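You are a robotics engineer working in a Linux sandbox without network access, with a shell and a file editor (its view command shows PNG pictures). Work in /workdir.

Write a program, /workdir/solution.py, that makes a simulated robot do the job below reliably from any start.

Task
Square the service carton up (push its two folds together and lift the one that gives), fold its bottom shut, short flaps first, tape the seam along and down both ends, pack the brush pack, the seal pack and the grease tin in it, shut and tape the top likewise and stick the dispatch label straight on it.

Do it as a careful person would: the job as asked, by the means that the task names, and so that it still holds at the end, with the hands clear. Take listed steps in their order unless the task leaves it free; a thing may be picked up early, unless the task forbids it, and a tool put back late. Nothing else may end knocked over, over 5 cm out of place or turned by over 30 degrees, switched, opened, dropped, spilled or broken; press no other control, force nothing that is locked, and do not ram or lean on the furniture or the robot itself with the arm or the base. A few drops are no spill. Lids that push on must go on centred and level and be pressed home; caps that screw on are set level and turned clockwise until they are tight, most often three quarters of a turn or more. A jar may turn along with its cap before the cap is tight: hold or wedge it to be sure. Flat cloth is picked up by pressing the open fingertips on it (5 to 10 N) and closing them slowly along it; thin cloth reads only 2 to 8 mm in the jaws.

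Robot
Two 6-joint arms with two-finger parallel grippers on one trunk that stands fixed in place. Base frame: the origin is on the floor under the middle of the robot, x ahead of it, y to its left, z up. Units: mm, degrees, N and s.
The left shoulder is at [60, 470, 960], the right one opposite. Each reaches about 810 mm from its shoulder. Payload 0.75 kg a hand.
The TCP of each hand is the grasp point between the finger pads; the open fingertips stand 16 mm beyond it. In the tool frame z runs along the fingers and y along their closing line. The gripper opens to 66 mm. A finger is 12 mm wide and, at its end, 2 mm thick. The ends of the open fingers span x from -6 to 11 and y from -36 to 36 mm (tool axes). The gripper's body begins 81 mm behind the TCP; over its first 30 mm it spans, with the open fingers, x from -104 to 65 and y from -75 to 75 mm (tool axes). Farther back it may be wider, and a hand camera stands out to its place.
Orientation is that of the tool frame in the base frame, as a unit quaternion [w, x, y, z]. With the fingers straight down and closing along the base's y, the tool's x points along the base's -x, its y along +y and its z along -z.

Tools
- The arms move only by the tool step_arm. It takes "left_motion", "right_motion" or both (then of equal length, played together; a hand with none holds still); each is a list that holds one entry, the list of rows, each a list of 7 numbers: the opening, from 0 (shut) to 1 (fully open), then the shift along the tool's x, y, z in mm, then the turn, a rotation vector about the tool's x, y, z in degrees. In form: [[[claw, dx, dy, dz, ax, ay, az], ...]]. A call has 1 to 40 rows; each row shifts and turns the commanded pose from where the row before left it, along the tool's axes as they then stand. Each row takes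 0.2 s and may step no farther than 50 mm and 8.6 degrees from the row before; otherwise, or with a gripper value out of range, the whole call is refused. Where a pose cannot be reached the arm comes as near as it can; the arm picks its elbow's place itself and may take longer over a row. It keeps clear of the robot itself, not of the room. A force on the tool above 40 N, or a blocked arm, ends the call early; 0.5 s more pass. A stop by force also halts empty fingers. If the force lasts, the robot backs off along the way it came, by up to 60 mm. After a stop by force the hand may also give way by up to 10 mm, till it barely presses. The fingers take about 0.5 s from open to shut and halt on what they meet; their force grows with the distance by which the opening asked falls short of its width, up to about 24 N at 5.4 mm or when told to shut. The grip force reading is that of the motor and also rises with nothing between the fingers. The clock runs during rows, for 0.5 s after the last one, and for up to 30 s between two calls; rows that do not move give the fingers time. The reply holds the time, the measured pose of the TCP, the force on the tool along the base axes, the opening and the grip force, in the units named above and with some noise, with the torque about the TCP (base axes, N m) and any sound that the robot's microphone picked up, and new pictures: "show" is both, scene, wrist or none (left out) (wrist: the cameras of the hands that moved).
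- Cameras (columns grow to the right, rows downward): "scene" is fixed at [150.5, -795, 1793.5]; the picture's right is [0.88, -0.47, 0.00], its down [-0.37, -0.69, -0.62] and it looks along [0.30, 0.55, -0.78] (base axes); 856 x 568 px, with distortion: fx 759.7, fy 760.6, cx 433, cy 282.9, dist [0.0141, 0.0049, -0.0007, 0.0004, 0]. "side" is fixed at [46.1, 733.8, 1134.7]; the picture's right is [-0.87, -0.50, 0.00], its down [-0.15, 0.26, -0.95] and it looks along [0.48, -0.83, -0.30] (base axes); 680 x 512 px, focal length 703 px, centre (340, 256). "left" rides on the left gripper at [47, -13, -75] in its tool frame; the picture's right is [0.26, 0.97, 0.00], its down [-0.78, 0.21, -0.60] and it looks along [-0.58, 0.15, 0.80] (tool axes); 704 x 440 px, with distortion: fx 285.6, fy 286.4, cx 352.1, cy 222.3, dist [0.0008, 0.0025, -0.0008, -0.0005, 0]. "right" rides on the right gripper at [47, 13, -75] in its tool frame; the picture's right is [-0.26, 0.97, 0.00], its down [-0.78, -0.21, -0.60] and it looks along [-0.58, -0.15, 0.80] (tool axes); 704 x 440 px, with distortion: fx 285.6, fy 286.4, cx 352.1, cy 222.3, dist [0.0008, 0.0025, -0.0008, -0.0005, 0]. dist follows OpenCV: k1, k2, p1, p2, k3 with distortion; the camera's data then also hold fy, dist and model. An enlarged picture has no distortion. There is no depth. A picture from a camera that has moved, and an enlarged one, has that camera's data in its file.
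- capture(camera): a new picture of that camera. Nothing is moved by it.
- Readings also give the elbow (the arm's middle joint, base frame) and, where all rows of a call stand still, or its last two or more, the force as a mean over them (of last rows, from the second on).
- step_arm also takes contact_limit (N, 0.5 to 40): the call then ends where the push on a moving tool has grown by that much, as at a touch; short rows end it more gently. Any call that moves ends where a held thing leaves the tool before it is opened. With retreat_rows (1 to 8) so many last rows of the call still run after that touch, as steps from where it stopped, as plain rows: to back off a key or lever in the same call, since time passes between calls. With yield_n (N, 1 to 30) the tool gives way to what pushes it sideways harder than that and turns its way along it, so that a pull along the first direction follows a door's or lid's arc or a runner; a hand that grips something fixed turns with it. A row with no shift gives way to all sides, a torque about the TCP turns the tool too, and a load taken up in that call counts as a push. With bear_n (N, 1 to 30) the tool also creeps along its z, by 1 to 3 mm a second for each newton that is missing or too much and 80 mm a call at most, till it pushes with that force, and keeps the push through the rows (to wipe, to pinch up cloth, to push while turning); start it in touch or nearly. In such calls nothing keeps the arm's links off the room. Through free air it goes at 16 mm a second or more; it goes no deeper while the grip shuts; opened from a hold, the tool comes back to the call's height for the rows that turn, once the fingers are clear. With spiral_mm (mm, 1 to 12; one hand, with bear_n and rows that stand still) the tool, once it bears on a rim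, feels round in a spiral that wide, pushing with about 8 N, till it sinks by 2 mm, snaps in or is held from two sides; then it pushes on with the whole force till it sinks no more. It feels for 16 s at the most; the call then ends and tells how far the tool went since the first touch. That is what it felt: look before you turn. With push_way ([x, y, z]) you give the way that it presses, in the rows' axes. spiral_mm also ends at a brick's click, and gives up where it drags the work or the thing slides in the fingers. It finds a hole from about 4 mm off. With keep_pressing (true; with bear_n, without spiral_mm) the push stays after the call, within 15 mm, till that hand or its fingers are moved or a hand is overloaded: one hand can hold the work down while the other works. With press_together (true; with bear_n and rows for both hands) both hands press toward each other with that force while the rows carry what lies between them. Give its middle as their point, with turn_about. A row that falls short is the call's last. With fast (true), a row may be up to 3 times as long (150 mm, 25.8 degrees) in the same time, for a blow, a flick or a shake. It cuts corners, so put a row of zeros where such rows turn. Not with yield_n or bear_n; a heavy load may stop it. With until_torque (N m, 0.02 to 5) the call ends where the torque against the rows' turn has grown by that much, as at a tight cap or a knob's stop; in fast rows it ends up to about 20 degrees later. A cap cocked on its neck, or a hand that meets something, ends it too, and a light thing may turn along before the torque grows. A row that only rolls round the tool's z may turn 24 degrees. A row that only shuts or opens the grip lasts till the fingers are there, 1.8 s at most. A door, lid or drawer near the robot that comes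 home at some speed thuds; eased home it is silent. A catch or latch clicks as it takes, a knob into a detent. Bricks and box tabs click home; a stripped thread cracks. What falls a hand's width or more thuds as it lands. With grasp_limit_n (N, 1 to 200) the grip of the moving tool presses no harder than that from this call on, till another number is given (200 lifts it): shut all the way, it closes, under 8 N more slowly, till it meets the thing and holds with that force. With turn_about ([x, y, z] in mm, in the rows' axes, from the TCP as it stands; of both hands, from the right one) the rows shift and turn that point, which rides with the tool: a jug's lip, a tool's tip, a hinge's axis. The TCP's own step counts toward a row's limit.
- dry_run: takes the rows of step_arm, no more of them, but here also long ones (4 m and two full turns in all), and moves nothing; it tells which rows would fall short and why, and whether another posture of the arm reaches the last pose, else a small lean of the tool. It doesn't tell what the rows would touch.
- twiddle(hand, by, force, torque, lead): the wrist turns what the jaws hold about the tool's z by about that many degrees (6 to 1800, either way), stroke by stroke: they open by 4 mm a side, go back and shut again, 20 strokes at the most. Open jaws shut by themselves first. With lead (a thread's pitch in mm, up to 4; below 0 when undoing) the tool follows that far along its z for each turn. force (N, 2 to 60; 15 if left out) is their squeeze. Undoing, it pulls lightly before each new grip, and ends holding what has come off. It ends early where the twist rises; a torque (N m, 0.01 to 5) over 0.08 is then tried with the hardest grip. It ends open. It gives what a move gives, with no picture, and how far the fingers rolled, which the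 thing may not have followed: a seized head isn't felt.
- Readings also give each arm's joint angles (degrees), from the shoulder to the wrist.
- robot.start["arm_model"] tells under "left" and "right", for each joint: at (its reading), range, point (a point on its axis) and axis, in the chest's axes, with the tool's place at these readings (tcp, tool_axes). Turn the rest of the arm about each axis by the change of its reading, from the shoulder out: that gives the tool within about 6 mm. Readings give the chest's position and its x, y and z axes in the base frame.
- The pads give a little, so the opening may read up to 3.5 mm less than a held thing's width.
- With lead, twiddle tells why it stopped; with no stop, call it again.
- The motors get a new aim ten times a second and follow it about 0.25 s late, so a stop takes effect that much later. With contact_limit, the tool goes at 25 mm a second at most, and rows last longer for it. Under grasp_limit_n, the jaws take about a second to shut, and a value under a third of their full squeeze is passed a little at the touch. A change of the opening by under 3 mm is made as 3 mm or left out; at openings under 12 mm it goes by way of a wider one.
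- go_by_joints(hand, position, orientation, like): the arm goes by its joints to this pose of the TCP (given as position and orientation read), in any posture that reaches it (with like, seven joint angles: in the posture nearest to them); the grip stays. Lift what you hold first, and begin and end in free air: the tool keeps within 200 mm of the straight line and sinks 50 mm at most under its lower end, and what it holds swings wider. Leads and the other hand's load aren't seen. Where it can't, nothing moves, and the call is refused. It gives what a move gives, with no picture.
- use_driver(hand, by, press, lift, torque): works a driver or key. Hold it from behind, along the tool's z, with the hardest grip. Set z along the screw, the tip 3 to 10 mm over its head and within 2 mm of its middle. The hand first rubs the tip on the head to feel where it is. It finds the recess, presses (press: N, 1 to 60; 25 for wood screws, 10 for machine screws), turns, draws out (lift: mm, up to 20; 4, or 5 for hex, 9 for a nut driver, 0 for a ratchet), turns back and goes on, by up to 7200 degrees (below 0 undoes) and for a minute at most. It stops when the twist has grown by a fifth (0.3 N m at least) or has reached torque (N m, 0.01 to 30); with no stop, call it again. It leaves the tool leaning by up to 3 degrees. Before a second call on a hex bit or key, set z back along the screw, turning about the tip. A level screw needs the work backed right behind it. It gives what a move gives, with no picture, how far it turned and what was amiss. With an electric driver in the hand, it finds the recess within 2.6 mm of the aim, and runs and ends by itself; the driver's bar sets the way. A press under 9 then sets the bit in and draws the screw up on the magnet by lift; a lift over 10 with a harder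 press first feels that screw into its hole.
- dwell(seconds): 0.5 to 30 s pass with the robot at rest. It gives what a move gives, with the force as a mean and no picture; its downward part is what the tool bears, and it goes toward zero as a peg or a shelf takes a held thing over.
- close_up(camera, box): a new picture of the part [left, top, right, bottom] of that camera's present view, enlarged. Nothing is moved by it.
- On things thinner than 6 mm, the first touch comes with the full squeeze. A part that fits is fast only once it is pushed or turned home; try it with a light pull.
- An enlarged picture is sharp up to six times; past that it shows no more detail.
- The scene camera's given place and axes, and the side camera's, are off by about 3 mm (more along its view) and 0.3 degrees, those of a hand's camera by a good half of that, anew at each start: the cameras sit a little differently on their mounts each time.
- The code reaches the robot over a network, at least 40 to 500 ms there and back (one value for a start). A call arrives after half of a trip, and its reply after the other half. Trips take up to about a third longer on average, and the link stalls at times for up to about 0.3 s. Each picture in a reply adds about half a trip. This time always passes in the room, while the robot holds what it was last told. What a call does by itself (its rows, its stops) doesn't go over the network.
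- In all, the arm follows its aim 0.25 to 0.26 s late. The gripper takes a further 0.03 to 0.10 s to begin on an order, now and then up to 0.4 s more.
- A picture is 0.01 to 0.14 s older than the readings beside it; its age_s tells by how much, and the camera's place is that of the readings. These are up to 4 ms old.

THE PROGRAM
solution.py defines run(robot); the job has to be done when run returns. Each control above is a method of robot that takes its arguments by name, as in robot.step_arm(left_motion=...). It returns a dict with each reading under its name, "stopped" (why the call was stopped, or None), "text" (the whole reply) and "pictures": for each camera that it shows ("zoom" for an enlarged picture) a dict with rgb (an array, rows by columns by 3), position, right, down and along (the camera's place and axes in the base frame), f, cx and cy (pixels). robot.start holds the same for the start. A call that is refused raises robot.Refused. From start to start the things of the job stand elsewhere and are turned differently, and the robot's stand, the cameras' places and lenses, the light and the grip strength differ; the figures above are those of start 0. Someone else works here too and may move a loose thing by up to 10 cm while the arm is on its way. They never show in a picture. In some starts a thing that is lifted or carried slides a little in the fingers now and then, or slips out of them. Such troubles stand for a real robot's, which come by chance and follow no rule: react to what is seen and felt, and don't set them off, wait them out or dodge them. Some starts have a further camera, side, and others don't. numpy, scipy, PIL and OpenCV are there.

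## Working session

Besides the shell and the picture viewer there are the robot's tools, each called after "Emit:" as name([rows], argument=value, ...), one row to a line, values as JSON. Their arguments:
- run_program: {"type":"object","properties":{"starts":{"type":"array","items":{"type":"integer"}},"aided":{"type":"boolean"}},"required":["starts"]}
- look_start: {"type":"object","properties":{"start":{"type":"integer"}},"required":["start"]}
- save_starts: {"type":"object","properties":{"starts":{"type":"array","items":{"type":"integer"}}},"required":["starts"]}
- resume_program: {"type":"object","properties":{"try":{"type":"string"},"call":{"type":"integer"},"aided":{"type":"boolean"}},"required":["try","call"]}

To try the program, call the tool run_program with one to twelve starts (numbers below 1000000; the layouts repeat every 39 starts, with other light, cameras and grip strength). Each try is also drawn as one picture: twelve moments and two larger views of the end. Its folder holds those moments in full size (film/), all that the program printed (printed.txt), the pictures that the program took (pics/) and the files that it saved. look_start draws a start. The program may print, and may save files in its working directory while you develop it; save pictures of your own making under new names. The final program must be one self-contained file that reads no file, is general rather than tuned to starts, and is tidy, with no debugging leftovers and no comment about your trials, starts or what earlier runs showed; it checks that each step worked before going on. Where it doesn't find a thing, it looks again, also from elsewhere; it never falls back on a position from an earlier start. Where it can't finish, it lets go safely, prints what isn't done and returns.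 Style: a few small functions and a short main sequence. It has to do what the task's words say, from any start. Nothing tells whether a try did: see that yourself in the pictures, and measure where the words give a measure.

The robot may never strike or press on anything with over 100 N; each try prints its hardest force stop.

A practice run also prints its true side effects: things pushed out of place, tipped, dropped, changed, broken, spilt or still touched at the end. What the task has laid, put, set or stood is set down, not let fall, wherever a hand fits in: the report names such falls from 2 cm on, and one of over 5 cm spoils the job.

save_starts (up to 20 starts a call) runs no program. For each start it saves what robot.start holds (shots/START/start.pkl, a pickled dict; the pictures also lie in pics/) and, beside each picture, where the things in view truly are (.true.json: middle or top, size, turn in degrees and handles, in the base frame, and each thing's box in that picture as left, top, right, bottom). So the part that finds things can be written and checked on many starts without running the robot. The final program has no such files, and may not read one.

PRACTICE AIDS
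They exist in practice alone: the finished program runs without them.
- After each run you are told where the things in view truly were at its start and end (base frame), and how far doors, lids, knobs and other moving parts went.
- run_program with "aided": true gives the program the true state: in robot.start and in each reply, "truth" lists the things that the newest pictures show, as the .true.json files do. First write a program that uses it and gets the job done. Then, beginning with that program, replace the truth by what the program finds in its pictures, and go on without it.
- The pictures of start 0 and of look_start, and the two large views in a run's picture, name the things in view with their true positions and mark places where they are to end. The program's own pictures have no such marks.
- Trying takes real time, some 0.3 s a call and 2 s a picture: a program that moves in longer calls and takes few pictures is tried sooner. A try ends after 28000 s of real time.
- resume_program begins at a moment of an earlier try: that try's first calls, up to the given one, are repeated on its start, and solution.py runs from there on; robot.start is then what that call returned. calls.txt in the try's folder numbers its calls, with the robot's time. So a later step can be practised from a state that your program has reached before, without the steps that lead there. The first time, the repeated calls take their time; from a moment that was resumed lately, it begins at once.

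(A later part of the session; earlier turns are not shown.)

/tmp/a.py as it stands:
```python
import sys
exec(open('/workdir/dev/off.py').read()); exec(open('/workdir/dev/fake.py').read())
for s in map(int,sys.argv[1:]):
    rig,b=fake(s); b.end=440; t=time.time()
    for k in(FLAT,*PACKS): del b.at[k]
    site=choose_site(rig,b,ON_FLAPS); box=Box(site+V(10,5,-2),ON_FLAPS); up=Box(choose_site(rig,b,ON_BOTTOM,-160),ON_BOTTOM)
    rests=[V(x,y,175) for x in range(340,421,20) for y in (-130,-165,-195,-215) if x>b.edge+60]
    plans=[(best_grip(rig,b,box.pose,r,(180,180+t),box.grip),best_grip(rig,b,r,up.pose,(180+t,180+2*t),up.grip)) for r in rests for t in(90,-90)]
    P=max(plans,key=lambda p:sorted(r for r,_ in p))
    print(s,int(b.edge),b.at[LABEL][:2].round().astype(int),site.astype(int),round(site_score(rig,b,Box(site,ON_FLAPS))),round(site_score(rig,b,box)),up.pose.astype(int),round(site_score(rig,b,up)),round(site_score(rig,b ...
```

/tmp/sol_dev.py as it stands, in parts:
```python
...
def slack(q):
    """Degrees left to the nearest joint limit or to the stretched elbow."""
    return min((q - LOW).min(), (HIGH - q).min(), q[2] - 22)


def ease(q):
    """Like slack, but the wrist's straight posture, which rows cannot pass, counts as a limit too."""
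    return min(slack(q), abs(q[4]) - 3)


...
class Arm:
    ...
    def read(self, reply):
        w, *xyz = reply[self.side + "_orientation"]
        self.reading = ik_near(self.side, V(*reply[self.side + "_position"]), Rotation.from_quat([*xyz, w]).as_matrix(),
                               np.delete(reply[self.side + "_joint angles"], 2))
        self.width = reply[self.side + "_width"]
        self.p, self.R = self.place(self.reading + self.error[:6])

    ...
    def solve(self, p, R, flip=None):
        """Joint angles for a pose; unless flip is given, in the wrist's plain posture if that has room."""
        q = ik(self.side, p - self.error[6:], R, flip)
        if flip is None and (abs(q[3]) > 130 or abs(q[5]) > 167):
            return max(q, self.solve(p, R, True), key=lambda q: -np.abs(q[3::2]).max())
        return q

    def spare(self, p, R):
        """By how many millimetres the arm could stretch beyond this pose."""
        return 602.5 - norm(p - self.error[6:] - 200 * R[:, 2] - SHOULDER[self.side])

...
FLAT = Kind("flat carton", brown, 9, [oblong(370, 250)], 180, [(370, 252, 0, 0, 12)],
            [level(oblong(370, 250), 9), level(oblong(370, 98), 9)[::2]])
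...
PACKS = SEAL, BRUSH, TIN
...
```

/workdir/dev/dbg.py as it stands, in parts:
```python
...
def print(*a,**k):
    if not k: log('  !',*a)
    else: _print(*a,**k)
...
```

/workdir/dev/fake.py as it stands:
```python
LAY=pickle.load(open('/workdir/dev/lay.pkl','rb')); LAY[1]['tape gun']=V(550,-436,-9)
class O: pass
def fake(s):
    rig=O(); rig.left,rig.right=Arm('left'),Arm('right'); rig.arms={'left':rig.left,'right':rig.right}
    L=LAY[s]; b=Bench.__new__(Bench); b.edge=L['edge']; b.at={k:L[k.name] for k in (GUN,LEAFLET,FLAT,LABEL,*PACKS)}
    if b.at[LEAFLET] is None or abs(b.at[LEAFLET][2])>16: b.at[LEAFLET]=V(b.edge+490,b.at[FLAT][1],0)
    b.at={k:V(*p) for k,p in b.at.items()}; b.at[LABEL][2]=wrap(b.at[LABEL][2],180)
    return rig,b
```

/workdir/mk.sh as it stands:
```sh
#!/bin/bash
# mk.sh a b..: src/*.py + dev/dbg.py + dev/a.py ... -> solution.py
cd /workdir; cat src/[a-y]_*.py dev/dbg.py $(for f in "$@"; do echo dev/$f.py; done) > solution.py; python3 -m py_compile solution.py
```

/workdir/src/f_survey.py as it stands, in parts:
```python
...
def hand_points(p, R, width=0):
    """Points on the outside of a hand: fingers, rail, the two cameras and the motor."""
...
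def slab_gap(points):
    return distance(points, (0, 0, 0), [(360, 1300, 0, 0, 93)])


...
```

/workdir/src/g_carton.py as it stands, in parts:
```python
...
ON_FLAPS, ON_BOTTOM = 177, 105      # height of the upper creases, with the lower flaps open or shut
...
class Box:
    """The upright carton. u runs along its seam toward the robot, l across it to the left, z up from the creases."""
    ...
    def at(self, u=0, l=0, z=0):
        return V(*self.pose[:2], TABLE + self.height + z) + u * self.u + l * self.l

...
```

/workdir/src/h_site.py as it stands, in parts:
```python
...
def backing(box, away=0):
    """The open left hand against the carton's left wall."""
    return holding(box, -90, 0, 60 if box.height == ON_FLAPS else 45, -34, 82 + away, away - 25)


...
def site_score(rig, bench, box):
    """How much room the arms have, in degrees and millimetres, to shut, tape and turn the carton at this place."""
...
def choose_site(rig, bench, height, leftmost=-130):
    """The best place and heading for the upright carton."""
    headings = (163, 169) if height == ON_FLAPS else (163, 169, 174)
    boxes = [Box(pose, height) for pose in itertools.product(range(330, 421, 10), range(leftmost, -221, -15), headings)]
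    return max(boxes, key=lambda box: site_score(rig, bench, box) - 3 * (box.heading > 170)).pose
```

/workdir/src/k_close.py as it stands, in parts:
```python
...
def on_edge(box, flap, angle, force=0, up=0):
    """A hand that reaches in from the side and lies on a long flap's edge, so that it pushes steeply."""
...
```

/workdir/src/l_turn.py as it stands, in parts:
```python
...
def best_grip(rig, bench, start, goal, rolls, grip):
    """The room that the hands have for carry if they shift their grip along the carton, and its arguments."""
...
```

Emit:
run_program(starts=[200,206,212,218,224,230], aided=false)

```text
start 200: the program ran to its end; ended at 2393 s after 780 calls; force stops 1, the hardest at 40 N; side effects: none; picture: runs/105_start200/film.png
truly, at the start (base frame, mm): service carton middle [455.0, -137.0, 742.0], turned -63.0 degrees; brush pack middle [425.0, 149.0, 755.0], turned -113.0 degrees; service carton inside top [415.0, -157.0, 818.0], turned -63.0 degrees; seal pack middle [520.0, 226.0, 753.0], turned 100.0 degrees; grease tin middle [500.0, 329.0, 757.0], turned 67.0 degrees; dispatch label middle [521.0, 95.0, 815.0], turned -81.0 degrees; label feeder middle [546.0, 99.0, 777.0], turned -81.0 degrees; service carton left bottom flap middle [363.0, -144.0, 748.0], turned to 0.0 degrees (shut 90.0, open 0.0); service carton front bottom flap middle [375.0, -177.0, 742.0], turned to 0.0 degrees (shut 90.0, open 0.0); service carton left wall middle [439.0, -106.0, 748.0], turned to 2.0 degrees (shut 90.0, open 0.0); service carton left top flap middle [515.0, -68.0, 748.0], turned to 0.0 degrees (shut 90.0, open 0.0); service carton front top flap middle [534.0, -97.0, 742.0], turned to 0.0 degrees (shut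 90.0, open 0.0); service carton back bottom flap middle [443.0, -311.0, 751.0], turned to 0.0 degrees (shut 90.0, open 0.0); service carton back wall middle [522.0, -271.0, 751.0], turned to 178.0 degrees (shut 90.0, open 0.0)
truly, at the end (base frame, mm): service carton middle [419.0, -98.0, 792.0], turned -10.0 degrees; brush pack middle [338.0, -136.0, 762.0], turned -103.0 degrees; service carton inside top [406.0, -174.0, 748.0], turned -10.0 degrees; seal pack middle [472.0, -150.0, 760.0], turned -98.0 degrees; grease tin middle [407.0, -140.0, 760.0], turned -104.0 degrees; dispatch label middle [400.0, -139.0, 845.0], turned -101.0 degrees; service carton front top flap middle [413.0, -136.0, 843.0], turned to 90.3 degrees (shut 90.0, open 0.0); service carton left top flap middle [334.0, -160.0, 839.0], turned to 90.0 degrees (shut 90.0, open 0.0); service carton back top flap middle [401.0, -212.0, 843.0], turned to 90.2 degrees (shut 90.0, open 0.0); service carton right top flap middle [479.0, -188.0, 839.0], turned to 90.0 degrees (shut 90.0, open 0.0); service carton left wall middle [297.0, -154.0, 792.0], turned to 89.1 degrees (shut 90.0, open 0.0); service carton back wall middle [394.0, -250.0, 792.0], turned to 90.9 degrees (shut 90.0, open 0.0); service carton left bottom flap middle [334.0, -160.0, 745.0], turned to 89.7 degrees (shut 90.0, open 0.0); service carton front bottom flap middle [413.0, -136.0, 742.0], turned to 90.0 degrees (shut 90.0, open 0.0); service carton right wall middle [517.0, -194.0, 792.0], turned to 89.1 degrees (shut 90.0, open 0.0); service carton back bottom flap middle [401.0, -212.0, 742.0], turned to 90.0 degrees (shut 90.0, open 0.0)
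truly, parts that move: service carton left bottom flap turns from 90 (shut) to 0 (open) degrees: 0 at the start, 0 to 123.5 on the way, 89.7 at the end; service carton front bottom flap turns from 90 (shut) to 0 (open) degrees: 0 at the start, -1.6 to 90.3 on the way, 90 at the end; service carton left wall turns from 90 (shut) to 0 (open) degrees: 2 at the start, 2 to 126.8 on the way, 89.1 at the end; service carton left top flap turns from 90 (shut) to 0 (open) degrees: 0 at the start, 0 to 139.2 on the way, 90 at the end; service carton front top flap turns from 90 (shut) to 0 (open) degrees: 0 at the start, -60.2 to 90.5 on the way, 90.3 at the end; service carton back bottom flap turns from 90 (shut) to 0 (open) degrees: 0 at the start, -17.9 to 90.4 on the way, 90 at the end; service carton back wall turns from 90 (shut) to 0 (open) degrees: 178 at the start, 53.2 to 178 on the way, 90.9 at the end; service carton back top flap turns from 90 (shut) to 0 (open) degrees: 0 at the start, -48.7 to 90.5 on the way, 90.2 at the end
a move was stopped: stopped in row 3 (left hand): the force on the tool passed its limit at 40 N (the readings are from after the stop); the commanded pose is now the measured one; trying again
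The carton is packed, taped and labelled.

start 206: the program ran to its end; ended at 2576 s after 811 calls; force stops 0; side effects: none; picture: runs/105_start206/film.png
truly, at the start (base frame, mm): service carton middle [490.0, -125.0, 742.0], turned -90.0 degrees; brush pack middle [395.0, 60.0, 755.0], turned -6.0 degrees; service carton inside top [445.0, -125.0, 818.0], turned -90.0 degrees; seal pack middle [361.0, 140.0, 753.0], turned 71.0 degrees; grease tin middle [362.0, 260.0, 757.0], turned 18.0 degrees; dispatch label middle [540.0, 100.0, 815.0], turned -90.0 degrees; label feeder middle [566.0, 100.0, 777.0], turned -90.0 degrees; service carton left bottom flap middle [405.0, -90.0, 748.0], turned to 0.0 degrees (shut 90.0, open 0.0); service carton front bottom flap middle [401.0, -125.0, 742.0], turned to 0.0 degrees (shut 90.0, open 0.0); service carton back bottom flap middle [401.0, -275.0, 751.0], turned to 0.0 degrees (shut 90.0, open 0.0); service carton left wall middle [490.0, -90.0, 748.0], turned to 2.0 degrees (shut 90.0, open 0.0); service carton right bottom flap middle [405.0, -310.0, 744.0], turned to -0.0 degrees (shut 90.0, open 0.0); service carton back wall middle [490.0, -275.0, 751.0], turned to 178.0 degrees (shut 90.0, open 0.0); service carton right wall middle [490.0, -310.0, 744.0], turned to 2.0 degrees (shut 90.0, open 0.0); service carton left top flap middle [575.0, -90.0, 748.0], turned to 0.0 degrees (shut 90.0, open 0.0); service carton front top flap middle [579.0, -125.0, 742.0], turned to 0.0 degrees (shut 90.0, open 0.0)
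truly, at the end (base frame, mm): service carton middle [434.0, -87.0, 792.0], turned -13.0 degrees; brush pack middle [360.0, -122.0, 762.0], turned 79.0 degrees; service carton inside top [417.0, -161.0, 748.0], turned -13.0 degrees; seal pack middle [485.0, -148.0, 760.0], turned 79.0 degrees; grease tin middle [425.0, -126.0, 760.0], turned 156.0 degrees; dispatch label middle [413.0, -128.0, 845.0], turned -103.0 degrees; service carton front top flap middle [426.0, -124.0, 843.0], turned to 90.3 degrees (shut 90.0, open 0.0); service carton left top flap middle [347.0, -144.0, 839.0], turned to 90.0 degrees (shut 90.0, open 0.0); service carton back top flap middle [411.0, -200.0, 843.0], turned to 90.1 degrees (shut 90.0, open 0.0); service carton right top flap middle [490.0, -179.0, 839.0], turned to 90.0 degrees (shut 90.0, open 0.0); service carton left wall middle [309.0, -137.0, 792.0], turned to 88.9 degrees (shut 90.0, open 0.0); service carton left bottom flap middle [347.0, -144.0, 745.0], turned to 89.7 degrees (shut 90.0, open 0.0); service carton back wall middle [402.0, -237.0, 792.0], turned to 91.1 degrees (shut 90.0, open 0.0); service carton front bottom flap middle [426.0, -124.0, 742.0], turned to 90.0 degrees (shut 90.0, open 0.0); service carton right wall middle [527.0, -187.0, 792.0], turned to 88.9 degrees (shut 90.0, open 0.0); service carton back bottom flap middle [411.0, -200.0, 742.0], turned to 90.0 degrees (shut 90.0, open 0.0)
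truly, parts that move: service carton left bottom flap turns from 90 (shut) to 0 (open) degrees: 0 at the start, 0 to 130.1 on the way, 89.7 at the end; service carton front bottom flap turns from 90 (shut) to 0 (open) degrees: 0 at the start, -1.5 to 90.4 on the way, 90 at the end; service carton back bottom flap turns from 90 (shut) to 0 (open) degrees: 0 at the start, -16.2 to 90.4 on the way, 90 at the end; service carton left wall turns from 90 (shut) to 0 (open) degrees: 2 at the start, 2 to 131.6 on the way, 88.9 at the end; service carton right bottom flap turns from 90 (shut) to 0 (open) degrees: -0 at the start, -0 to 135.5 on the way, 89.7 at the end; service carton back wall turns from 90 (shut) to 0 (open) degrees: 178 at the start, 48.4 to 178 on the way, 91.1 at the end; service carton right wall turns from 90 (shut) to 0 (open) degrees: 2 at the start, 2 to 131.6 on the way, 88.9 at the end; service carton left top flap turns from 90 (shut) to 0 (open) degrees: 0 at the start, 0 to 134.1 on the way, 90 at the end
The carton is packed, taped and labelled.

start 212: the program ran to its end; ended at 2671 s after 824 calls; force stops 0; side effects: none; picture: runs/105_start212/film.png
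truly, at the start (base frame, mm): service carton middle [440.0, -125.0, 742.0], turned -90.0 degrees; brush pack middle [303.0, 32.0, 755.0], turned -78.0 degrees; service carton inside top [395.0, -125.0, 818.0], turned -90.0 degrees; seal pack middle [403.0, 181.0, 753.0], turned 15.0 degrees; grease tin middle [303.0, 224.0, 757.0], turned -46.0 degrees; dispatch label middle [490.0, 100.0, 815.0], turned -90.0 degrees; service carton left bottom flap middle [355.0, -90.0, 748.0], turned to 0.0 degrees (shut 90.0, open 0.0); service carton front bottom flap middle [351.0, -125.0, 742.0], turned to 0.0 degrees (shut 90.0, open 0.0); service carton left wall middle [440.0, -90.0, 748.0], turned to 2.0 degrees (shut 90.0, open 0.0); label feeder middle [516.0, 100.0, 777.0], turned -90.0 degrees; service carton back bottom flap middle [351.0, -275.0, 751.0], turned to 0.0 degrees (shut 90.0, open 0.0); service carton back wall middle [440.0, -275.0, 751.0], turned to 178.0 degrees (shut 90.0, open 0.0); service carton left top flap middle [525.0, -90.0, 748.0], turned to 0.0 degrees (shut 90.0, open 0.0); service carton right bottom flap middle [355.0, -310.0, 744.0], turned to -0.0 degrees (shut 90.0, open 0.0); service carton front top flap middle [529.0, -125.0, 742.0], turned to 0.0 degrees (shut 90.0, open 0.0); service carton right wall middle [440.0, -310.0, 744.0], turned to 2.0 degrees (shut 90.0, open 0.0)
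truly, at the end (base frame, mm): service carton middle [416.0, -92.0, 792.0], turned -9.0 degrees; brush pack middle [335.0, -135.0, 762.0], turned 79.0 degrees; service carton inside top [403.0, -167.0, 748.0], turned -9.0 degrees; seal pack middle [471.0, -151.0, 760.0], turned -97.0 degrees; grease tin middle [403.0, -134.0, 760.0], turned 94.0 degrees; dispatch label middle [399.0, -131.0, 845.0], turned -99.0 degrees; service carton front top flap middle [410.0, -129.0, 843.0], turned to 90.3 degrees (shut 90.0, open 0.0); service carton left top flap middle [332.0, -155.0, 839.0], turned to 90.0 degrees (shut 90.0, open 0.0); service carton back top flap middle [399.0, -206.0, 843.0], turned to 90.2 degrees (shut 90.0, open 0.0); service carton right top flap middle [477.0, -180.0, 839.0], turned to 90.0 degrees (shut 90.0, open 0.0); service carton left wall middle [294.0, -149.0, 792.0], turned to 89.0 degrees (shut 90.0, open 0.0); service carton back wall middle [393.0, -244.0, 792.0], turned to 91.0 degrees (shut 90.0, open 0.0); service carton front bottom flap middle [410.0, -129.0, 742.0], turned to 90.0 degrees (shut 90.0, open 0.0); service carton left bottom flap middle [332.0, -155.0, 745.0], turned to 89.7 degrees (shut 90.0, open 0.0); service carton right wall middle [515.0, -186.0, 792.0], turned to 89.0 degrees (shut 90.0, open 0.0); service carton back bottom flap middle [399.0, -206.0, 742.0], turned to 90.0 degrees (shut 90.0, open 0.0)
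truly, parts that move: service carton left bottom flap turns from 90 (shut) to 0 (open) degrees: 0 at the start, 0 to 125.4 on the way, 89.7 at the end; service carton front bottom flap turns from 90 (shut) to 0 (open) degrees: 0 at the start, -1.5 to 90.4 on the way, 90 at the end; service carton left wall turns from 90 (shut) to 0 (open) degrees: 2 at the start, 2 to 131 on the way, 89 at the end; service carton back bottom flap turns from 90 (shut) to 0 (open) degrees: 0 at the start, -5.6 to 90.4 on the way, 90 at the end; service carton back wall turns from 90 (shut) to 0 (open) degrees: 178 at the start, 49 to 178 on the way, 91 at the end; service carton left top flap turns from 90 (shut) to 0 (open) degrees: 0 at the start, 0 to 139.7 on the way, 90 at the end; service carton right bottom flap turns from 90 (shut) to 0 (open) degrees: -0 at the start, -0.1 to 132.8 on the way, 89.7 at the end; service carton front top flap turns from 90 (shut) to 0 (open) degrees: 0 at the start, -48.3 to 90.5 on the way, 90.3 at the end
The carton is packed, taped and labelled.

start 218: the program ran to its end; ended at 2567 s after 740 calls; force stops 1, the hardest at 40 N; side effects: none; picture: runs/105_start218/film.png
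truly, at the start (base frame, mm): service carton middle [436.0, -185.0, 742.0], turned -99.0 degrees; brush pack middle [357.0, 152.0, 755.0], turned 13.0 degrees; service carton inside top [392.0, -178.0, 818.0], turned -99.0 degrees; seal pack middle [336.0, 295.0, 753.0], turned 58.0 degrees; grease tin middle [555.0, 202.0, 757.0], turned 141.0 degrees; dispatch label middle [446.0, 27.0, 815.0], turned -98.0 degrees; label feeder middle [472.0, 23.0, 777.0], turned -98.0 degrees; service carton left bottom flap middle [358.0, -136.0, 748.0], turned to 0.0 degrees (shut 90.0, open 0.0); service carton front bottom flap middle [349.0, -170.0, 742.0], turned to 0.0 degrees (shut 90.0, open 0.0); service carton left wall middle [442.0, -150.0, 748.0], turned to 2.0 degrees (shut 90.0, open 0.0); service carton back bottom flap middle [325.0, -318.0, 751.0], turned to 0.0 degrees (shut 90.0, open 0.0); service carton left top flap middle [526.0, -164.0, 748.0], turned to 0.0 degrees (shut 90.0, open 0.0); service carton back wall middle [412.0, -333.0, 751.0], turned to 178.0 degrees (shut 90.0, open 0.0); service carton front top flap middle [524.0, -199.0, 742.0], turned to 0.0 degrees (shut 90.0, open 0.0); service carton right bottom flap middle [323.0, -354.0, 744.0], turned to -0.0 degrees (shut 90.0, open 0.0); service carton right wall middle [407.0, -368.0, 744.0], turned to 2.0 degrees (shut 90.0, open 0.0)
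truly, at the end (base frame, mm): service carton middle [421.0, -141.0, 792.0], turned -19.0 degrees; brush pack middle [322.0, -166.0, 762.0], turned 73.0 degrees; service carton inside top [396.0, -214.0, 748.0], turned -19.0 degrees; seal pack middle [426.0, -193.0, 770.0], turned 72.0 degrees; grease tin middle [390.0, -177.0, 763.0], turned -30.0 degrees; dispatch label middle [443.0, 35.0, 815.0], turned -103.0 degrees; service carton back top flap middle [369.0, -303.0, 878.0], turned to -25.7 degrees (shut 90.0, open 0.0); service carton front top flap middle [411.0, -170.0, 866.0], turned to 52.8 degrees (shut 90.0, open 0.0); service carton right top flap middle [467.0, -239.0, 842.0], turned to 86.0 degrees (shut 90.0, open 0.0); service carton left top flap middle [329.0, -189.0, 840.0], turned to 88.3 degrees (shut 90.0, open 0.0); service carton back wall middle [375.0, -287.0, 793.0], turned to 91.6 degrees (shut 90.0, open 0.0); label feeder middle [468.0, 30.0, 777.0], turned -103.0 degrees; service carton left wall middle [292.0, -178.0, 792.0], turned to 88.4 degrees (shut 90.0, open 0.0); service carton right wall middle [504.0, -251.0, 792.0], turned to 88.4 degrees (shut 90.0, open 0.0); service carton back bottom flap middle [387.0, -251.0, 742.0], turned to 89.9 degrees (shut 90.0, open 0.0); service carton front bottom flap middle [409.0, -177.0, 742.0], turned to 89.9 degrees (shut 90.0, open 0.0)
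truly, parts that move: service carton left bottom flap turns from 90 (shut) to 0 (open) degrees: 0 at the start, 0 to 130 on the way, 89.7 at the end; service carton front bottom flap turns from 90 (shut) to 0 (open) degrees: 0 at the start, -1.5 to 90.3 on the way, 89.9 at the end; service carton left wall turns from 90 (shut) to 0 (open) degrees: 2 at the start, 2 to 131.9 on the way, 88.4 at the end; service carton back bottom flap turns from 90 (shut) to 0 (open) degrees: 0 at the start, -17.9 to 90.3 on the way, 89.9 at the end; service carton left top flap turns from 90 (shut) to 0 (open) degrees: 0 at the start, 0 to 132.1 on the way, 88.3 at the end; service carton back wall turns from 90 (shut) to 0 (open) degrees: 178 at the start, 48.1 to 178 on the way, 91.6 at the end; service carton front top flap turns from 90 (shut) to 0 (open) degrees: 0 at the start, -45.1 to 90.3 on the way, 52.8 at the end; service carton right bottom flap turns from 90 (shut) to 0 (open) degrees: -0 at the start, -0 to 135 on the way, 89.7 at the end
the carton has not opened up; trying again
a move was stopped: out of reach; trying again
a move was stopped: out of reach; trying again
a move was stopped: out of reach; trying again
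Stopped: a move was stopped: out of reach. Not done: folding the top's long flaps, taping the top, sticking the label on.

start 224: the program ran to its end; ended at 2728 s after 833 calls; force stops 0; side effects: none; picture: runs/105_start224/film.png
truly, at the start (base frame, mm): service carton middle [460.0, -237.0, 742.0], turned -80.0 degrees; brush pack middle [356.0, 1.0, 755.0], turned 23.0 degrees; service carton inside top [417.0, -245.0, 818.0], turned -80.0 degrees; seal pack middle [320.0, 146.0, 753.0], turned -124.0 degrees; grease tin middle [462.0, 184.0, 757.0], turned -98.0 degrees; dispatch label middle [547.0, -13.0, 815.0], turned -98.0 degrees; service carton left bottom flap middle [370.0, -217.0, 748.0], turned to 0.0 degrees (shut 90.0, open 0.0); service carton front bottom flap middle [373.0, -253.0, 742.0], turned to 0.0 degrees (shut 90.0, open 0.0); service carton left wall middle [454.0, -202.0, 748.0], turned to 2.0 degrees (shut 90.0, open 0.0); label feeder middle [572.0, -17.0, 777.0], turned -98.0 degrees; service carton left top flap middle [538.0, -187.0, 748.0], turned to 0.0 degrees (shut 90.0, open 0.0); service carton back bottom flap middle [400.0, -400.0, 751.0], turned to 0.0 degrees (shut 90.0, open 0.0); service carton front top flap middle [548.0, -220.0, 742.0], turned to 0.0 degrees (shut 90.0, open 0.0); service carton back wall middle [488.0, -384.0, 751.0], turned to 178.0 degrees (shut 90.0, open 0.0); service carton right bottom flap middle [410.0, -434.0, 744.0], turned to -0.0 degrees (shut 90.0, open 0.0); service carton right wall middle [494.0, -419.0, 744.0], turned to 2.0 degrees (shut 90.0, open 0.0)
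truly, at the end (base frame, mm): service carton middle [390.0, -80.0, 792.0], turned -9.0 degrees; brush pack middle [309.0, -124.0, 762.0], turned 83.0 degrees; service carton inside top [378.0, -156.0, 748.0], turned -9.0 degrees; seal pack middle [449.0, -138.0, 760.0], turned -98.0 degrees; grease tin middle [381.0, -120.0, 760.0], turned 153.0 degrees; dispatch label middle [373.0, -125.0, 845.0], turned -99.0 degrees; service carton front top flap middle [384.0, -118.0, 843.0], turned to 90.3 degrees (shut 90.0, open 0.0); service carton left top flap middle [307.0, -144.0, 839.0], turned to 90.0 degrees (shut 90.0, open 0.0); service carton back top flap middle [375.0, -195.0, 843.0], turned to 90.1 degrees (shut 90.0, open 0.0); service carton right top flap middle [452.0, -169.0, 839.0], turned to 90.0 degrees (shut 90.0, open 0.0); service carton left wall middle [269.0, -139.0, 792.0], turned to 88.5 degrees (shut 90.0, open 0.0); service carton back wall middle [369.0, -232.0, 792.0], turned to 91.5 degrees (shut 90.0, open 0.0); service carton front bottom flap middle [384.0, -118.0, 742.0], turned to 90.0 degrees (shut 90.0, open 0.0); service carton left bottom flap middle [307.0, -144.0, 745.0], turned to 89.7 degrees (shut 90.0, open 0.0); service carton right wall middle [490.0, -174.0, 792.0], turned to 88.5 degrees (shut 90.0, open 0.0); service carton back bottom flap middle [375.0, -195.0, 742.0], turned to 90.0 degrees (shut 90.0, open 0.0)
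truly, parts that move: service carton left bottom flap turns from 90 (shut) to 0 (open) degrees: 0 at the start, -0.6 to 130.4 on the way, 89.7 at the end; service carton front bottom flap turns from 90 (shut) to 0 (open) degrees: 0 at the start, 0 to 90.3 on the way, 90 at the end; service carton left wall turns from 90 (shut) to 0 (open) degrees: 2 at the start, 2 to 127.6 on the way, 88.5 at the end; service carton left top flap turns from 90 (shut) to 0 (open) degrees: 0 at the start, 0 to 137.6 on the way, 90 at the end; service carton back bottom flap turns from 90 (shut) to 0 (open) degrees: 0 at the start, -18 to 90.4 on the way, 90 at the end; service carton front top flap turns from 90 (shut) to 0 (open) degrees: 0 at the start, -46.8 to 90.4 on the way, 90.3 at the end; service carton back wall turns from 90 (shut) to 0 (open) degrees: 178 at the start, 52.4 to 178 on the way, 91.5 at the end; service carton right bottom flap turns from 90 (shut) to 0 (open) degrees: -0 at the start, -0 to 136.3 on the way, 89.7 at the end
the grease tin is not in the hand; trying again
The carton is packed, taped and labelled.

start 230: the program ran to its end; ended at 2708 s after 872 calls; force stops 0; side effects: none; picture: runs/105_start230/film.png
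truly, at the start (base frame, mm): service carton middle [417.0, -114.0, 742.0], turned -88.0 degrees; brush pack middle [497.0, 232.0, 755.0], turned -100.0 degrees; service carton inside top [373.0, -116.0, 818.0], turned -88.0 degrees; seal pack middle [366.0, 116.0, 753.0], turned -73.0 degrees; grease tin middle [346.0, 231.0, 757.0], turned 120.0 degrees; dispatch label middle [490.0, 100.0, 815.0], turned -90.0 degrees; service carton front bottom flap middle [328.0, -118.0, 742.0], turned to 0.0 degrees (shut 90.0, open 0.0); service carton left bottom flap middle [331.0, -82.0, 748.0], turned to 0.0 degrees (shut 90.0, open 0.0); service carton back bottom flap middle [334.0, -267.0, 751.0], turned to 0.0 degrees (shut 90.0, open 0.0); service carton left wall middle [416.0, -79.0, 748.0], turned to 2.0 degrees (shut 90.0, open 0.0); service carton back wall middle [423.0, -264.0, 751.0], turned to 178.0 degrees (shut 90.0, open 0.0); service carton left top flap middle [501.0, -76.0, 748.0], turned to 0.0 degrees (shut 90.0, open 0.0); service carton front top flap middle [506.0, -111.0, 742.0], turned to 0.0 degrees (shut 90.0, open 0.0); service carton back top flap middle [512.0, -261.0, 751.0], turned to 0.0 degrees (shut 90.0, open 0.0); label feeder middle [516.0, 100.0, 777.0], turned -90.0 degrees; red tape gun middle [434.0, -506.0, 769.0], turned 10.0 degrees
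truly, at the end (base frame, mm): service carton middle [388.0, -82.0, 792.0], turned -7.0 degrees; brush pack middle [313.0, -131.0, 762.0], turned -98.0 degrees; service carton inside top [378.0, -158.0, 748.0], turned -7.0 degrees; seal pack middle [427.0, -140.0, 760.0], turned 84.0 degrees; grease tin middle [359.0, -121.0, 770.0], turned -91.0 degrees; dispatch label middle [369.0, -130.0, 845.0], turned -96.0 degrees; service carton front top flap middle [383.0, -120.0, 843.0], turned to 90.3 degrees (shut 90.0, open 0.0); service carton left top flap middle [306.0, -148.0, 839.0], turned to 90.0 degrees (shut 90.0, open 0.0); service carton back top flap middle [375.0, -196.0, 843.0], turned to 90.1 degrees (shut 90.0, open 0.0); service carton right top flap middle [452.0, -168.0, 839.0], turned to 90.0 degrees (shut 90.0, open 0.0); service carton left wall middle [268.0, -144.0, 792.0], turned to 89.3 degrees (shut 90.0, open 0.0); service carton back wall middle [370.0, -234.0, 792.0], turned to 90.7 degrees (shut 90.0, open 0.0); service carton front bottom flap middle [383.0, -120.0, 742.0], turned to 90.0 degrees (shut 90.0, open 0.0); service carton left bottom flap middle [306.0, -148.0, 745.0], turned to 89.7 degrees (shut 90.0, open 0.0); service carton right wall middle [490.0, -172.0, 792.0], turned to 89.3 degrees (shut 90.0, open 0.0); service carton back bottom flap middle [375.0, -196.0, 742.0], turned to 90.0 degrees (shut 90.0, open 0.0)
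truly, parts that move: service carton front bottom flap turns from 90 (shut) to 0 (open) degrees: 0 at the start, -1.5 to 90.4 on the way, 90 at the end; service carton left bottom flap turns from 90 (shut) to 0 (open) degrees: 0 at the start, 0 to 129.2 on the way, 89.7 at the end; service carton back bottom flap turns from 90 (shut) to 0 (open) degrees: 0 at the start, -16.7 to 90.4 on the way, 90 at the end; service carton left wall turns from 90 (shut) to 0 (open) degrees: 2 at the start, 2 to 127.9 on the way, 89.3 at the end; service carton back wall turns from 90 (shut) to 0 (open) degrees: 178 at the start, 52.1 to 178 on the way, 90.7 at the end; service carton left top flap turns from 90 (shut) to 0 (open) degrees: 0 at the start, 0 to 135.1 on the way, 90 at the end; service carton front top flap turns from 90 (shut) to 0 (open) degrees: 0 at the start, -50.3 to 90.3 on the way, 90.3 at the end; service carton back top flap turns from 90 (shut) to 0 (open) degrees: 0 at the start, -48.1 to 90.3 on the way, 90.1 at the end
a move was refused: it found no way there; nothing moved; trying again
the seal pack has been moved; trying again
a move was refused: it found no way there; nothing moved; trying again
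The carton is packed, taped and labelled.
```

```bash
cd /workdir && cp solution.py bak/final_105.py && ls runs/105_start218 && cat runs/105_start218/printed.txt && tail -30 runs/105_start218/calls.txt | cut -c1-200
```

```text
calls.txt
film
film.png
pics
printed.txt
solution.py
the carton has not opened up; trying again
a move was stopped: out of reach; trying again
a move was stopped: out of reach; trying again
a move was stopped: out of reach; trying again
Stopped: a move was stopped: out of reach. Not done: folding the top's long flaps, taping the top, sticking the label on.
711 2473.2 s step_arm
712 2475.3 s step_arm
713 2477.1 s step_arm
714 2478.4 s step_arm
715 2482.3 s step_arm
716 2491.1 s step_arm
717 2493.4 s step_arm
718 2494.6 s dwell
719 2494.8 s capture
720 2495.9 s step_arm
721 2503.6 s step_arm
722 2503.9 s close_up
723 2512.8 s step_arm
724 2518.1 s step_arm
725 2519.3 s dwell
726 2519.5 s capture
727 2531.8 s step_arm
728 2534.4 s step_arm
729 2535.3 s step_arm
730 2544.2 s step_arm
731 2549.4 s step_arm
732 2552.9 s step_arm
733 2553.8 s step_arm
734 2554.7 s step_arm
735 2556.7 s step_arm
736 2558.0 s step_arm
737 2560.1 s step_arm
738 2561.9 s step_arm
739 2563.2 s step_arm
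740 2566.9 s step_arm
```

View /workdir/runs/105_start218/film.png

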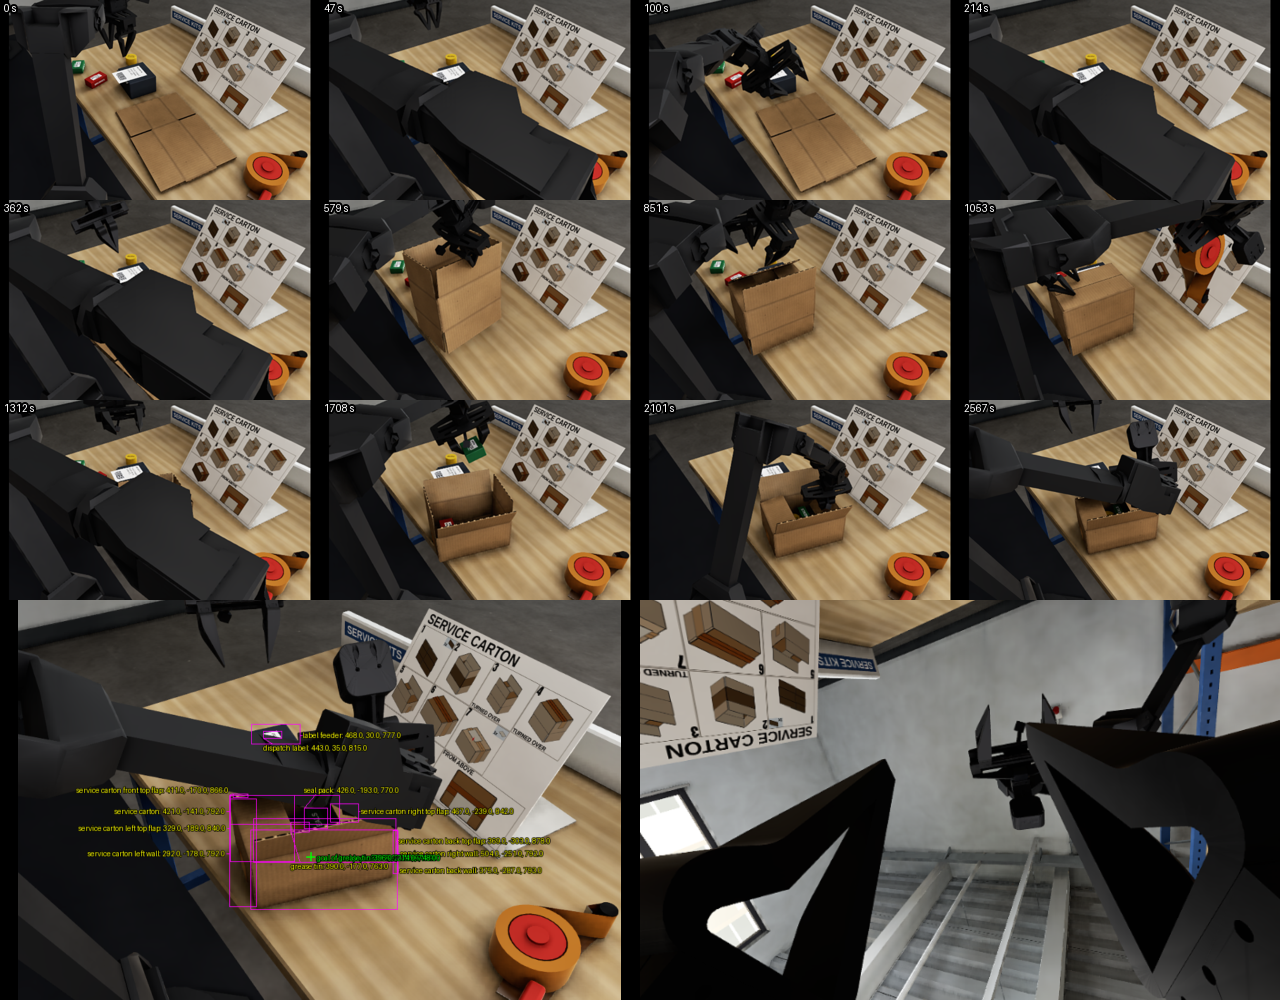

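```bash
cd /workdir; sed -n '625,712p' runs/105_start218/calls.txt | awk '{printf "%s:%s:%s ", $1,int($2),substr($4,1,4)} END{print ""}'; cat dev/main.py | head -60; cat r.sh
```

```text
625:2156:step 626:2159:step 627:2162:step 628:2163:step 629:2168:step 630:2172:step 631:2174:step 632:2176:step 633:2177:step 634:2178:step 635:2181:step 636:2182:step 637:2185:step 638:2186:step 639:2195:step 640:2196:dwel 641:2196:capt 642:2204:step 643:2204:clos 644:2213:step 645:2219:step 646:2220:dwel 647:2220:capt 648:2225:step 649:2234:step 650:2242:step 651:2244:step 652:2245:step 653:2254:step 654:2256:step 655:2259:step 656:2262:step 657:2263:step 658:2268:step 659:2272:step 660:2275:step 661:2277:step 662:2279:step 663:2280:step 664:2282:step 665:2284:step 666:2287:step 667:2288:step 668:2297:step 669:2298:dwel 670:2298:capt 671:2306:step 672:2306:clos 673:2315:step 674:2321:step 675:2322:dwel 676:2322:capt 677:2328:step 678:2337:step 679:2344:step 680:2346:step 681:2355:step 682:2357:step 683:2360:step 684:2363:step 685:2365:step 686:2368:step 687:2372:step 688:2376:step 689:2391:dwel 690:2394:step 691:2396:step 692:2398:step 693:2407:step 694:2408:dwel 695:2408:capt 696:2416:step 697:2416:clos 698:2425:step 699:2431:step 700:2433:dwel 701:2433:capt 702:2446:step 703:2448:step 704:2449:step 705:2458:step 706:2463:step 707:2467:step 708:2468:step 709:2469:step 710:2471:step 711:2473:step 712:2475:step 
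NAMES='square stand shorts longs tape flip spread brush seal tin shorts2 longs2 tape2 label'.split()
def dev(robot):
    def first(S):
        S['bench']=b=survey(S['rig']); log(b.edge,b.end,*[f'{k.name[:5]}{p.round()}' for k,p in b.at.items()])
    def stage(j):
        def f(S):
            D.bench=S['bench']; attempt(S['rig'],S['bench'],*j[1:])
        return f
    stages(robot,[('survey',first)]+[(n,stage(j)) for n,j in zip(NAMES,JOB)])
    b=D.bench.box
    if b and D.last=='label': log('  > label',D.seen.get('dispatch label',{}).get('centre'),D.seen.get('dispatch label',{}).get('yaw'),'box',truebox()); snap('end',b.at(0,0,-30),260)
#!/bin/bash
# r.sh run stage [extra cfg]: prepare resume after that stage; prints the call number
cd /workdir; d=$(ls -d runs/$1* | head -1); echo "dict(state='/workdir/$d/st_$2.pkl',$3)" > cfg.txt; ./mk.sh main; echo $(basename $d) $(grep "=== $2 done" $d/log.txt)
```

```bash
cd /workdir && cat src/[a-y]_*.py dev/dbg.py dev/main.py > /tmp/devsol.py; head -12 dev/off.py; cat > /tmp/c.py <<'E'
exec(open('/workdir/dev/off.py').read()); exec(open('/workdir/dev/fake.py').read())
rig,b=fake(23); b.end=440
for k in (FLAT,*PACKS): del b.at[k]
for pose in ((398,-214,161),):
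    box=b.box=Box(pose,ON_BOTTOM,90,(87,52,87,-25))
    print('score',site_score(rig,b,box))
    for n,arm,P in [('back15',rig.left,backing(box,15)),('back',rig.left,backing(box)),*[(f'edge{a}',rig.right,on_edge(box,'right',a)) for a in(-25,0,42,83)]]:
        q=arm.solve(*P[:2]); print(n,P[0].round(),q.round(),round(arm.spare(*P[:2])),round(slack(q)),round(ease(q)),round(slab_gap(hand_points(*P[:2],40))))
    site=choose_site(rig,b,ON_BOTTOM); print(site,site_score(rig,b,Box(site,ON_BOTTOM)),best_grip(rig,b,box.pose,site,[0,0],box.grip))
    print(choose_site(rig,b,ON_BOTTOM,-160))
E
python3 /tmp/c.py; sed -n '727,740p' runs/105_start218/calls.txt | cut -c1-200; ls runs/105_start218/pics | tail -12
```

```text
import pickle,sys,time,glob
for f in sorted(glob.glob('/workdir/src/[a-z]_*.py')): exec(open(f).read())
np.set_printoptions(precision=1,suppress=True,linewidth=200)
def draw(v,model,x,col=(0,255,0),im=None,s=1):
    if im is None: im=cv2.resize((255*(v.rgb[...,::-1]/255.)**.75).astype(np.uint8),None,fx=s,fy=s)
    E,F=model(x)
    for a,b in E:
        P=a+(b-a)*np.linspace(0,1,int(norm(b-a)/6)+2)[:,None]; P=P[~hidden(v.p,P,F)&((P-v.p)@v.R[:,2]>30)]
        for u in v.project(P)*s+(s-1)/2: cv2.circle(im,(int(round(u[0])),int(round(u[1]))),1,col,-1)
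    return im
def montage(ims,cols,w,out='/tmp/m.png'):
    h=max(int(i.shape[0]*w/i.shape[1]) for i in ims); o=np.zeros((h*((len(ims)+cols-1)//cols),w*cols,3),np.uint8)
score -15.504678741811865
back15 [ 433. -113.  855.] [ 47.  75.  11.  41.  73. -67.] -13 -11 -11 209
back [ 428. -127.  840.] [ 48.  77.  11.  41.  71. -67.] -19 -11 -11 199
edge-25 [ 364. -312.  923.] [  -5.    8.  144.   93.   68. -150.] 358 25 25 125
edge0 [ 375. -282.  931.] [   2.    7.  142.   98.   64. -148.] 348 27 27 138
edge42 [ 391. -235.  914.] [  12.   14.  137.  108.   60. -151.] 327 24 24 138
edge83 [ 399. -212.  868.] [  16.   24.  134.  117.   61. -160.] 313 15 15 123
[ 330. -205.  169.] 5.612050569809512 (np.float64(-14.346810456464993), (array([ 398., -214.,  161.]), array([ 330., -205.,  169.]), [0, 0], array([25.,  0., 34.])))
[ 330. -205.  169.]
727 2531.8 s step_arm
728 2534.4 s step_arm
729 2535.3 s step_arm
730 2544.2 s step_arm
731 2549.4 s step_arm
732 2552.9 s step_arm
733 2553.8 s step_arm
734 2554.7 s step_arm
735 2556.7 s step_arm
736 2558.0 s step_arm
737 2560.1 s step_arm
738 2561.9 s step_arm
739 2563.2 s step_arm
740 2566.9 s step_arm
761_right.json
761_right.png
763_zoom.json
763_zoom.png
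767_left.json
767_left.png
786_right.json
786_right.png
789_zoom.json
789_zoom.png
793_left.json
793_left.png
```

```bash
cd /workdir
echo "dict(stop='shorts2')" > cfg.txt && ./mk.sh main && python3 /tmp/a.py 5 11 17 23 29 35
```

```text
5 304 [521  95] [ 400 -160  163] 12 9 [ 400 -175  169] 10 4 rest [ 400 -130] 270 [(10, 0), (6, 50)] 2s
11 304 [540 100] [ 400 -160  163] 12 9 [ 400 -175  169] 10 4 rest [ 400 -130] 270 [(10, 0), (7, 25)] 2s
17 252 [490 100] [ 360 -175  169] 22 19 [ 350 -160  169] 15 13 rest [ 400 -165] 90 [(6, -50), (13, 0)] 2s
23 244 [446  27] [ 350 -175  169] 23 21 [ 330 -205  169] 6 -5 rest [ 400 -215] 90 [(0, -50), (6, 0)] 2s
29 252 [547 -13] [ 360 -175  169] 22 19 [ 350 -160  169] 15 14 rest [ 340 -130] 270 [(6, 50), (13, 0)] 2s
35 248 [490 100] [ 350 -160  169] 22 20 [ 350 -160  169] 15 13 rest [ 400 -165] 90 [(6, -50), (13, 0)] 2s
```

Emit:
run_program(starts=[218], aided=true)

```text
start 218: the program ran to its end; ended at 1993 s after 590 calls; force stops 3, the hardest at 44 N; side effects: none; picture: runs/106_start218/film.png
truly, at the start (base frame, mm): service carton middle [436.0, -185.0, 742.0], turned -99.0 degrees; brush pack middle [357.0, 152.0, 755.0], turned 13.0 degrees; service carton inside top [392.0, -178.0, 818.0], turned -99.0 degrees; seal pack middle [336.0, 295.0, 753.0], turned 58.0 degrees; grease tin middle [555.0, 202.0, 757.0], turned 141.0 degrees; dispatch label middle [446.0, 27.0, 815.0], turned -98.0 degrees; label feeder middle [472.0, 23.0, 777.0], turned -98.0 degrees; service carton left bottom flap middle [358.0, -136.0, 748.0], turned to 0.0 degrees (shut 90.0, open 0.0); service carton front bottom flap middle [349.0, -170.0, 742.0], turned to 0.0 degrees (shut 90.0, open 0.0);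 service carton left wall middle [442.0, -150.0, 748.0], turned to 2.0 degrees (shut 90.0, open 0.0); service carton back bottom flap middle [325.0, -318.0, 751.0], turned to 0.0 degrees (shut 90.0, open 0.0); service carton left top flap middle [526.0, -164.0, 748.0], turned to 0.0 degrees (shut 90.0, open 0.0); service carton back wall middle [412.0, -333.0, 751.0], turned to 178.0 degrees (shut 90.0, open 0.0); service carton front top flap middle [524.0, -199.0, 742.0], turned to 0.0 degrees (shut 90.0, open 0.0); service carton right bottom flap middle [323.0, -354.0, 744.0], turned to -0.0 degrees (shut 90.0, open 0.0); service carton right wall middle [407.0, -368.0, 744.0], turned to 2.0 degrees (shut 90.0, open 0.0)
truly, at the end (base frame, mm): brush pack middle [321.0, -185.0, 762.0], turned 74.0 degrees; service carton inside top [389.0, -231.0, 748.0], turned -17.0 degrees; seal pack middle [461.0, -224.0, 760.0], turned 76.0 degrees; grease tin middle [399.0, -200.0, 760.0], turned -27.0 degrees; dispatch label middle [444.0, 30.0, 815.0], turned -100.0 degrees
truly, parts that move: service carton left bottom flap turns from 90 (shut) to 0 (open) degrees: 0 at the start, 0 to 128.7 on the way, 89.7 at the end; service carton front bottom flap turns from 90 (shut) to 0 (open) degrees: 0 at the start, -12.9 to 90.3 on the way, 90 at the end; service carton left wall turns from 90 (shut) to 0 (open) degrees: 2 at the start, 2 to 134.3 on the way, 89 at the end; service carton back bottom flap turns from 90 (shut) to 0 (open) degrees: 0 at the start, -16.9 to 90.4 on the way, 90 at the end; service carton left top flap turns from 90 (shut) to 0 (open) degrees: 0 at the start, 0 to 136.8 on the way, 82.7 at the end; service carton back wall turns from 90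 (shut) to 0 (open) degrees: 178 at the start, 45.7 to 178 on the way, 91 at the end; service carton front top flap turns from 90 (shut) to 0 (open) degrees: 0 at the start, -44.9 to 4.5 on the way, -23.4 at the end; service carton right bottom flap turns from 90 (shut) to 0 (open) degrees: -0 at the start, -0 to 134.5 on the way, 89.7 at the end
```

```bash
cd /workdir; cat runs/106_start218/printed.txt | tail -5; grep -n "box\|===\|stop\|again" runs/106_start218/log.txt | cut -c1-190 | tail -45
```

```text
2:=== survey done call=59 t=144
10:#76 slide:1216 R[ 422 -270  768] e[ 2 -1 19] F[0 0 4] w65.5 STOP stopped in row 5 (right hand): the force on the tool changed by as much as was asked; the   
11:#77 slide:1216 R[ 423 -269  768] e[ 2 -1 19] F[0 0 4] w65.9 STOP stopped in row 3 (right hand): the force on the tool changed by as much as was asked; the   
25:#104 push_folds:1246 L[333 -52 755] e[ 1 -2 11] F[ 1 -2  2] w0.0 STOP stopped in row 7 (left hand): the force on the tool changed by as much as was asked; the c  
26:#105 push_folds:1246 L[333 -52 755] e[ 1 -3 11] F[0 1 2] w0.0 STOP stopped in row 3 (left hand): the force on the tool changed by as much as was asked; the c  
28:#107 push_folds:1247 R[ 301 -464  753] e[ 4 -2 13] F[-2  2  1] w0.0 STOP stopped in row 6 (right hand): the force on the tool changed by as much as was asked; the   
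29:#108 push_folds:1247 R[ 301 -464  753] e[ 4 -2 13] F[1 1 1] w0.0 STOP stopped in row 2 (right hand): the force on the tool changed by as much as was asked; the   
32:#111 push_folds:1250 R[ 299 -453  762] e[ -2 -29   0] F[ 2  1 -1] w0.0 STOP stopped in row 6 (right hand): the force on the tool changed by as much as was asked; the   c[356, -189, 742] y
44:=== square done call=132 t=406
56:=== stand done call=154 t=490
69:=== shorts done call=187 t=656
93:=== longs done call=234 t=850
115:  > Pass.sight roller[-93 -19  45] true[-92 -14  47] t91 g-0 dbox[-5.8 -1.1  2. ] turn[ 0.4 -1.8  1.5] slid[-0.8  1.4 -0.7] shares [97.6 97.2 97.2 97.2] 
121:  > Pass.sight roller[-104    7   30] true[-105   10   32] t91 g-2 dbox[-5.8 -1.1  2. ] turn[ 1.  -3.1  0.8] slid[ 3.   2.1 -2.5] shares [97.9 98.5 98.4 99.2] 
149:=== tape done call=311 t=1064
158:#323 carry:1627 L[ 453 -123  927] e[ 7  2 26] F[-1  2  0] w65.7 R[ 432 -313  923] e[ 2 -1 22] F[ 1 -1 -2] w65.7 STOP stopped in row 4 (left hand): the force on the tool passed its limit 
166:#336 carry:1627 L[ 373 -129  845] e[-4  1 13] F[3 0 1] w65.9 R[ 326 -314  843] e[ 3 -3 11] F[ 0 -3  0] w65.7 STOP stopped in row 6 (right hand): the force on the tool passed its limit at
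168:#338 views_of:735 L[ 376 -100  844] e[  -3    5 -206] F[-4  1  1] w65.7 STOP stopped in row 5 (left hand): the force on the tool passed its limit at 40 N (the readings  
169:  ! a move was stopped: stopped in row 5 (left hand): the force on the tool passed its limit at 40 N (the readings are from after the stop); the commanded pose is now the measured one; t
176:=== flip done call=365 t=1232
182:=== spread done call=386 t=1321
214:=== brush done call=446 t=1506
245:=== seal done call=505 t=1683
276:=== tin done call=562 t=1842
287:=== shorts2 done call=590 t=1992
```

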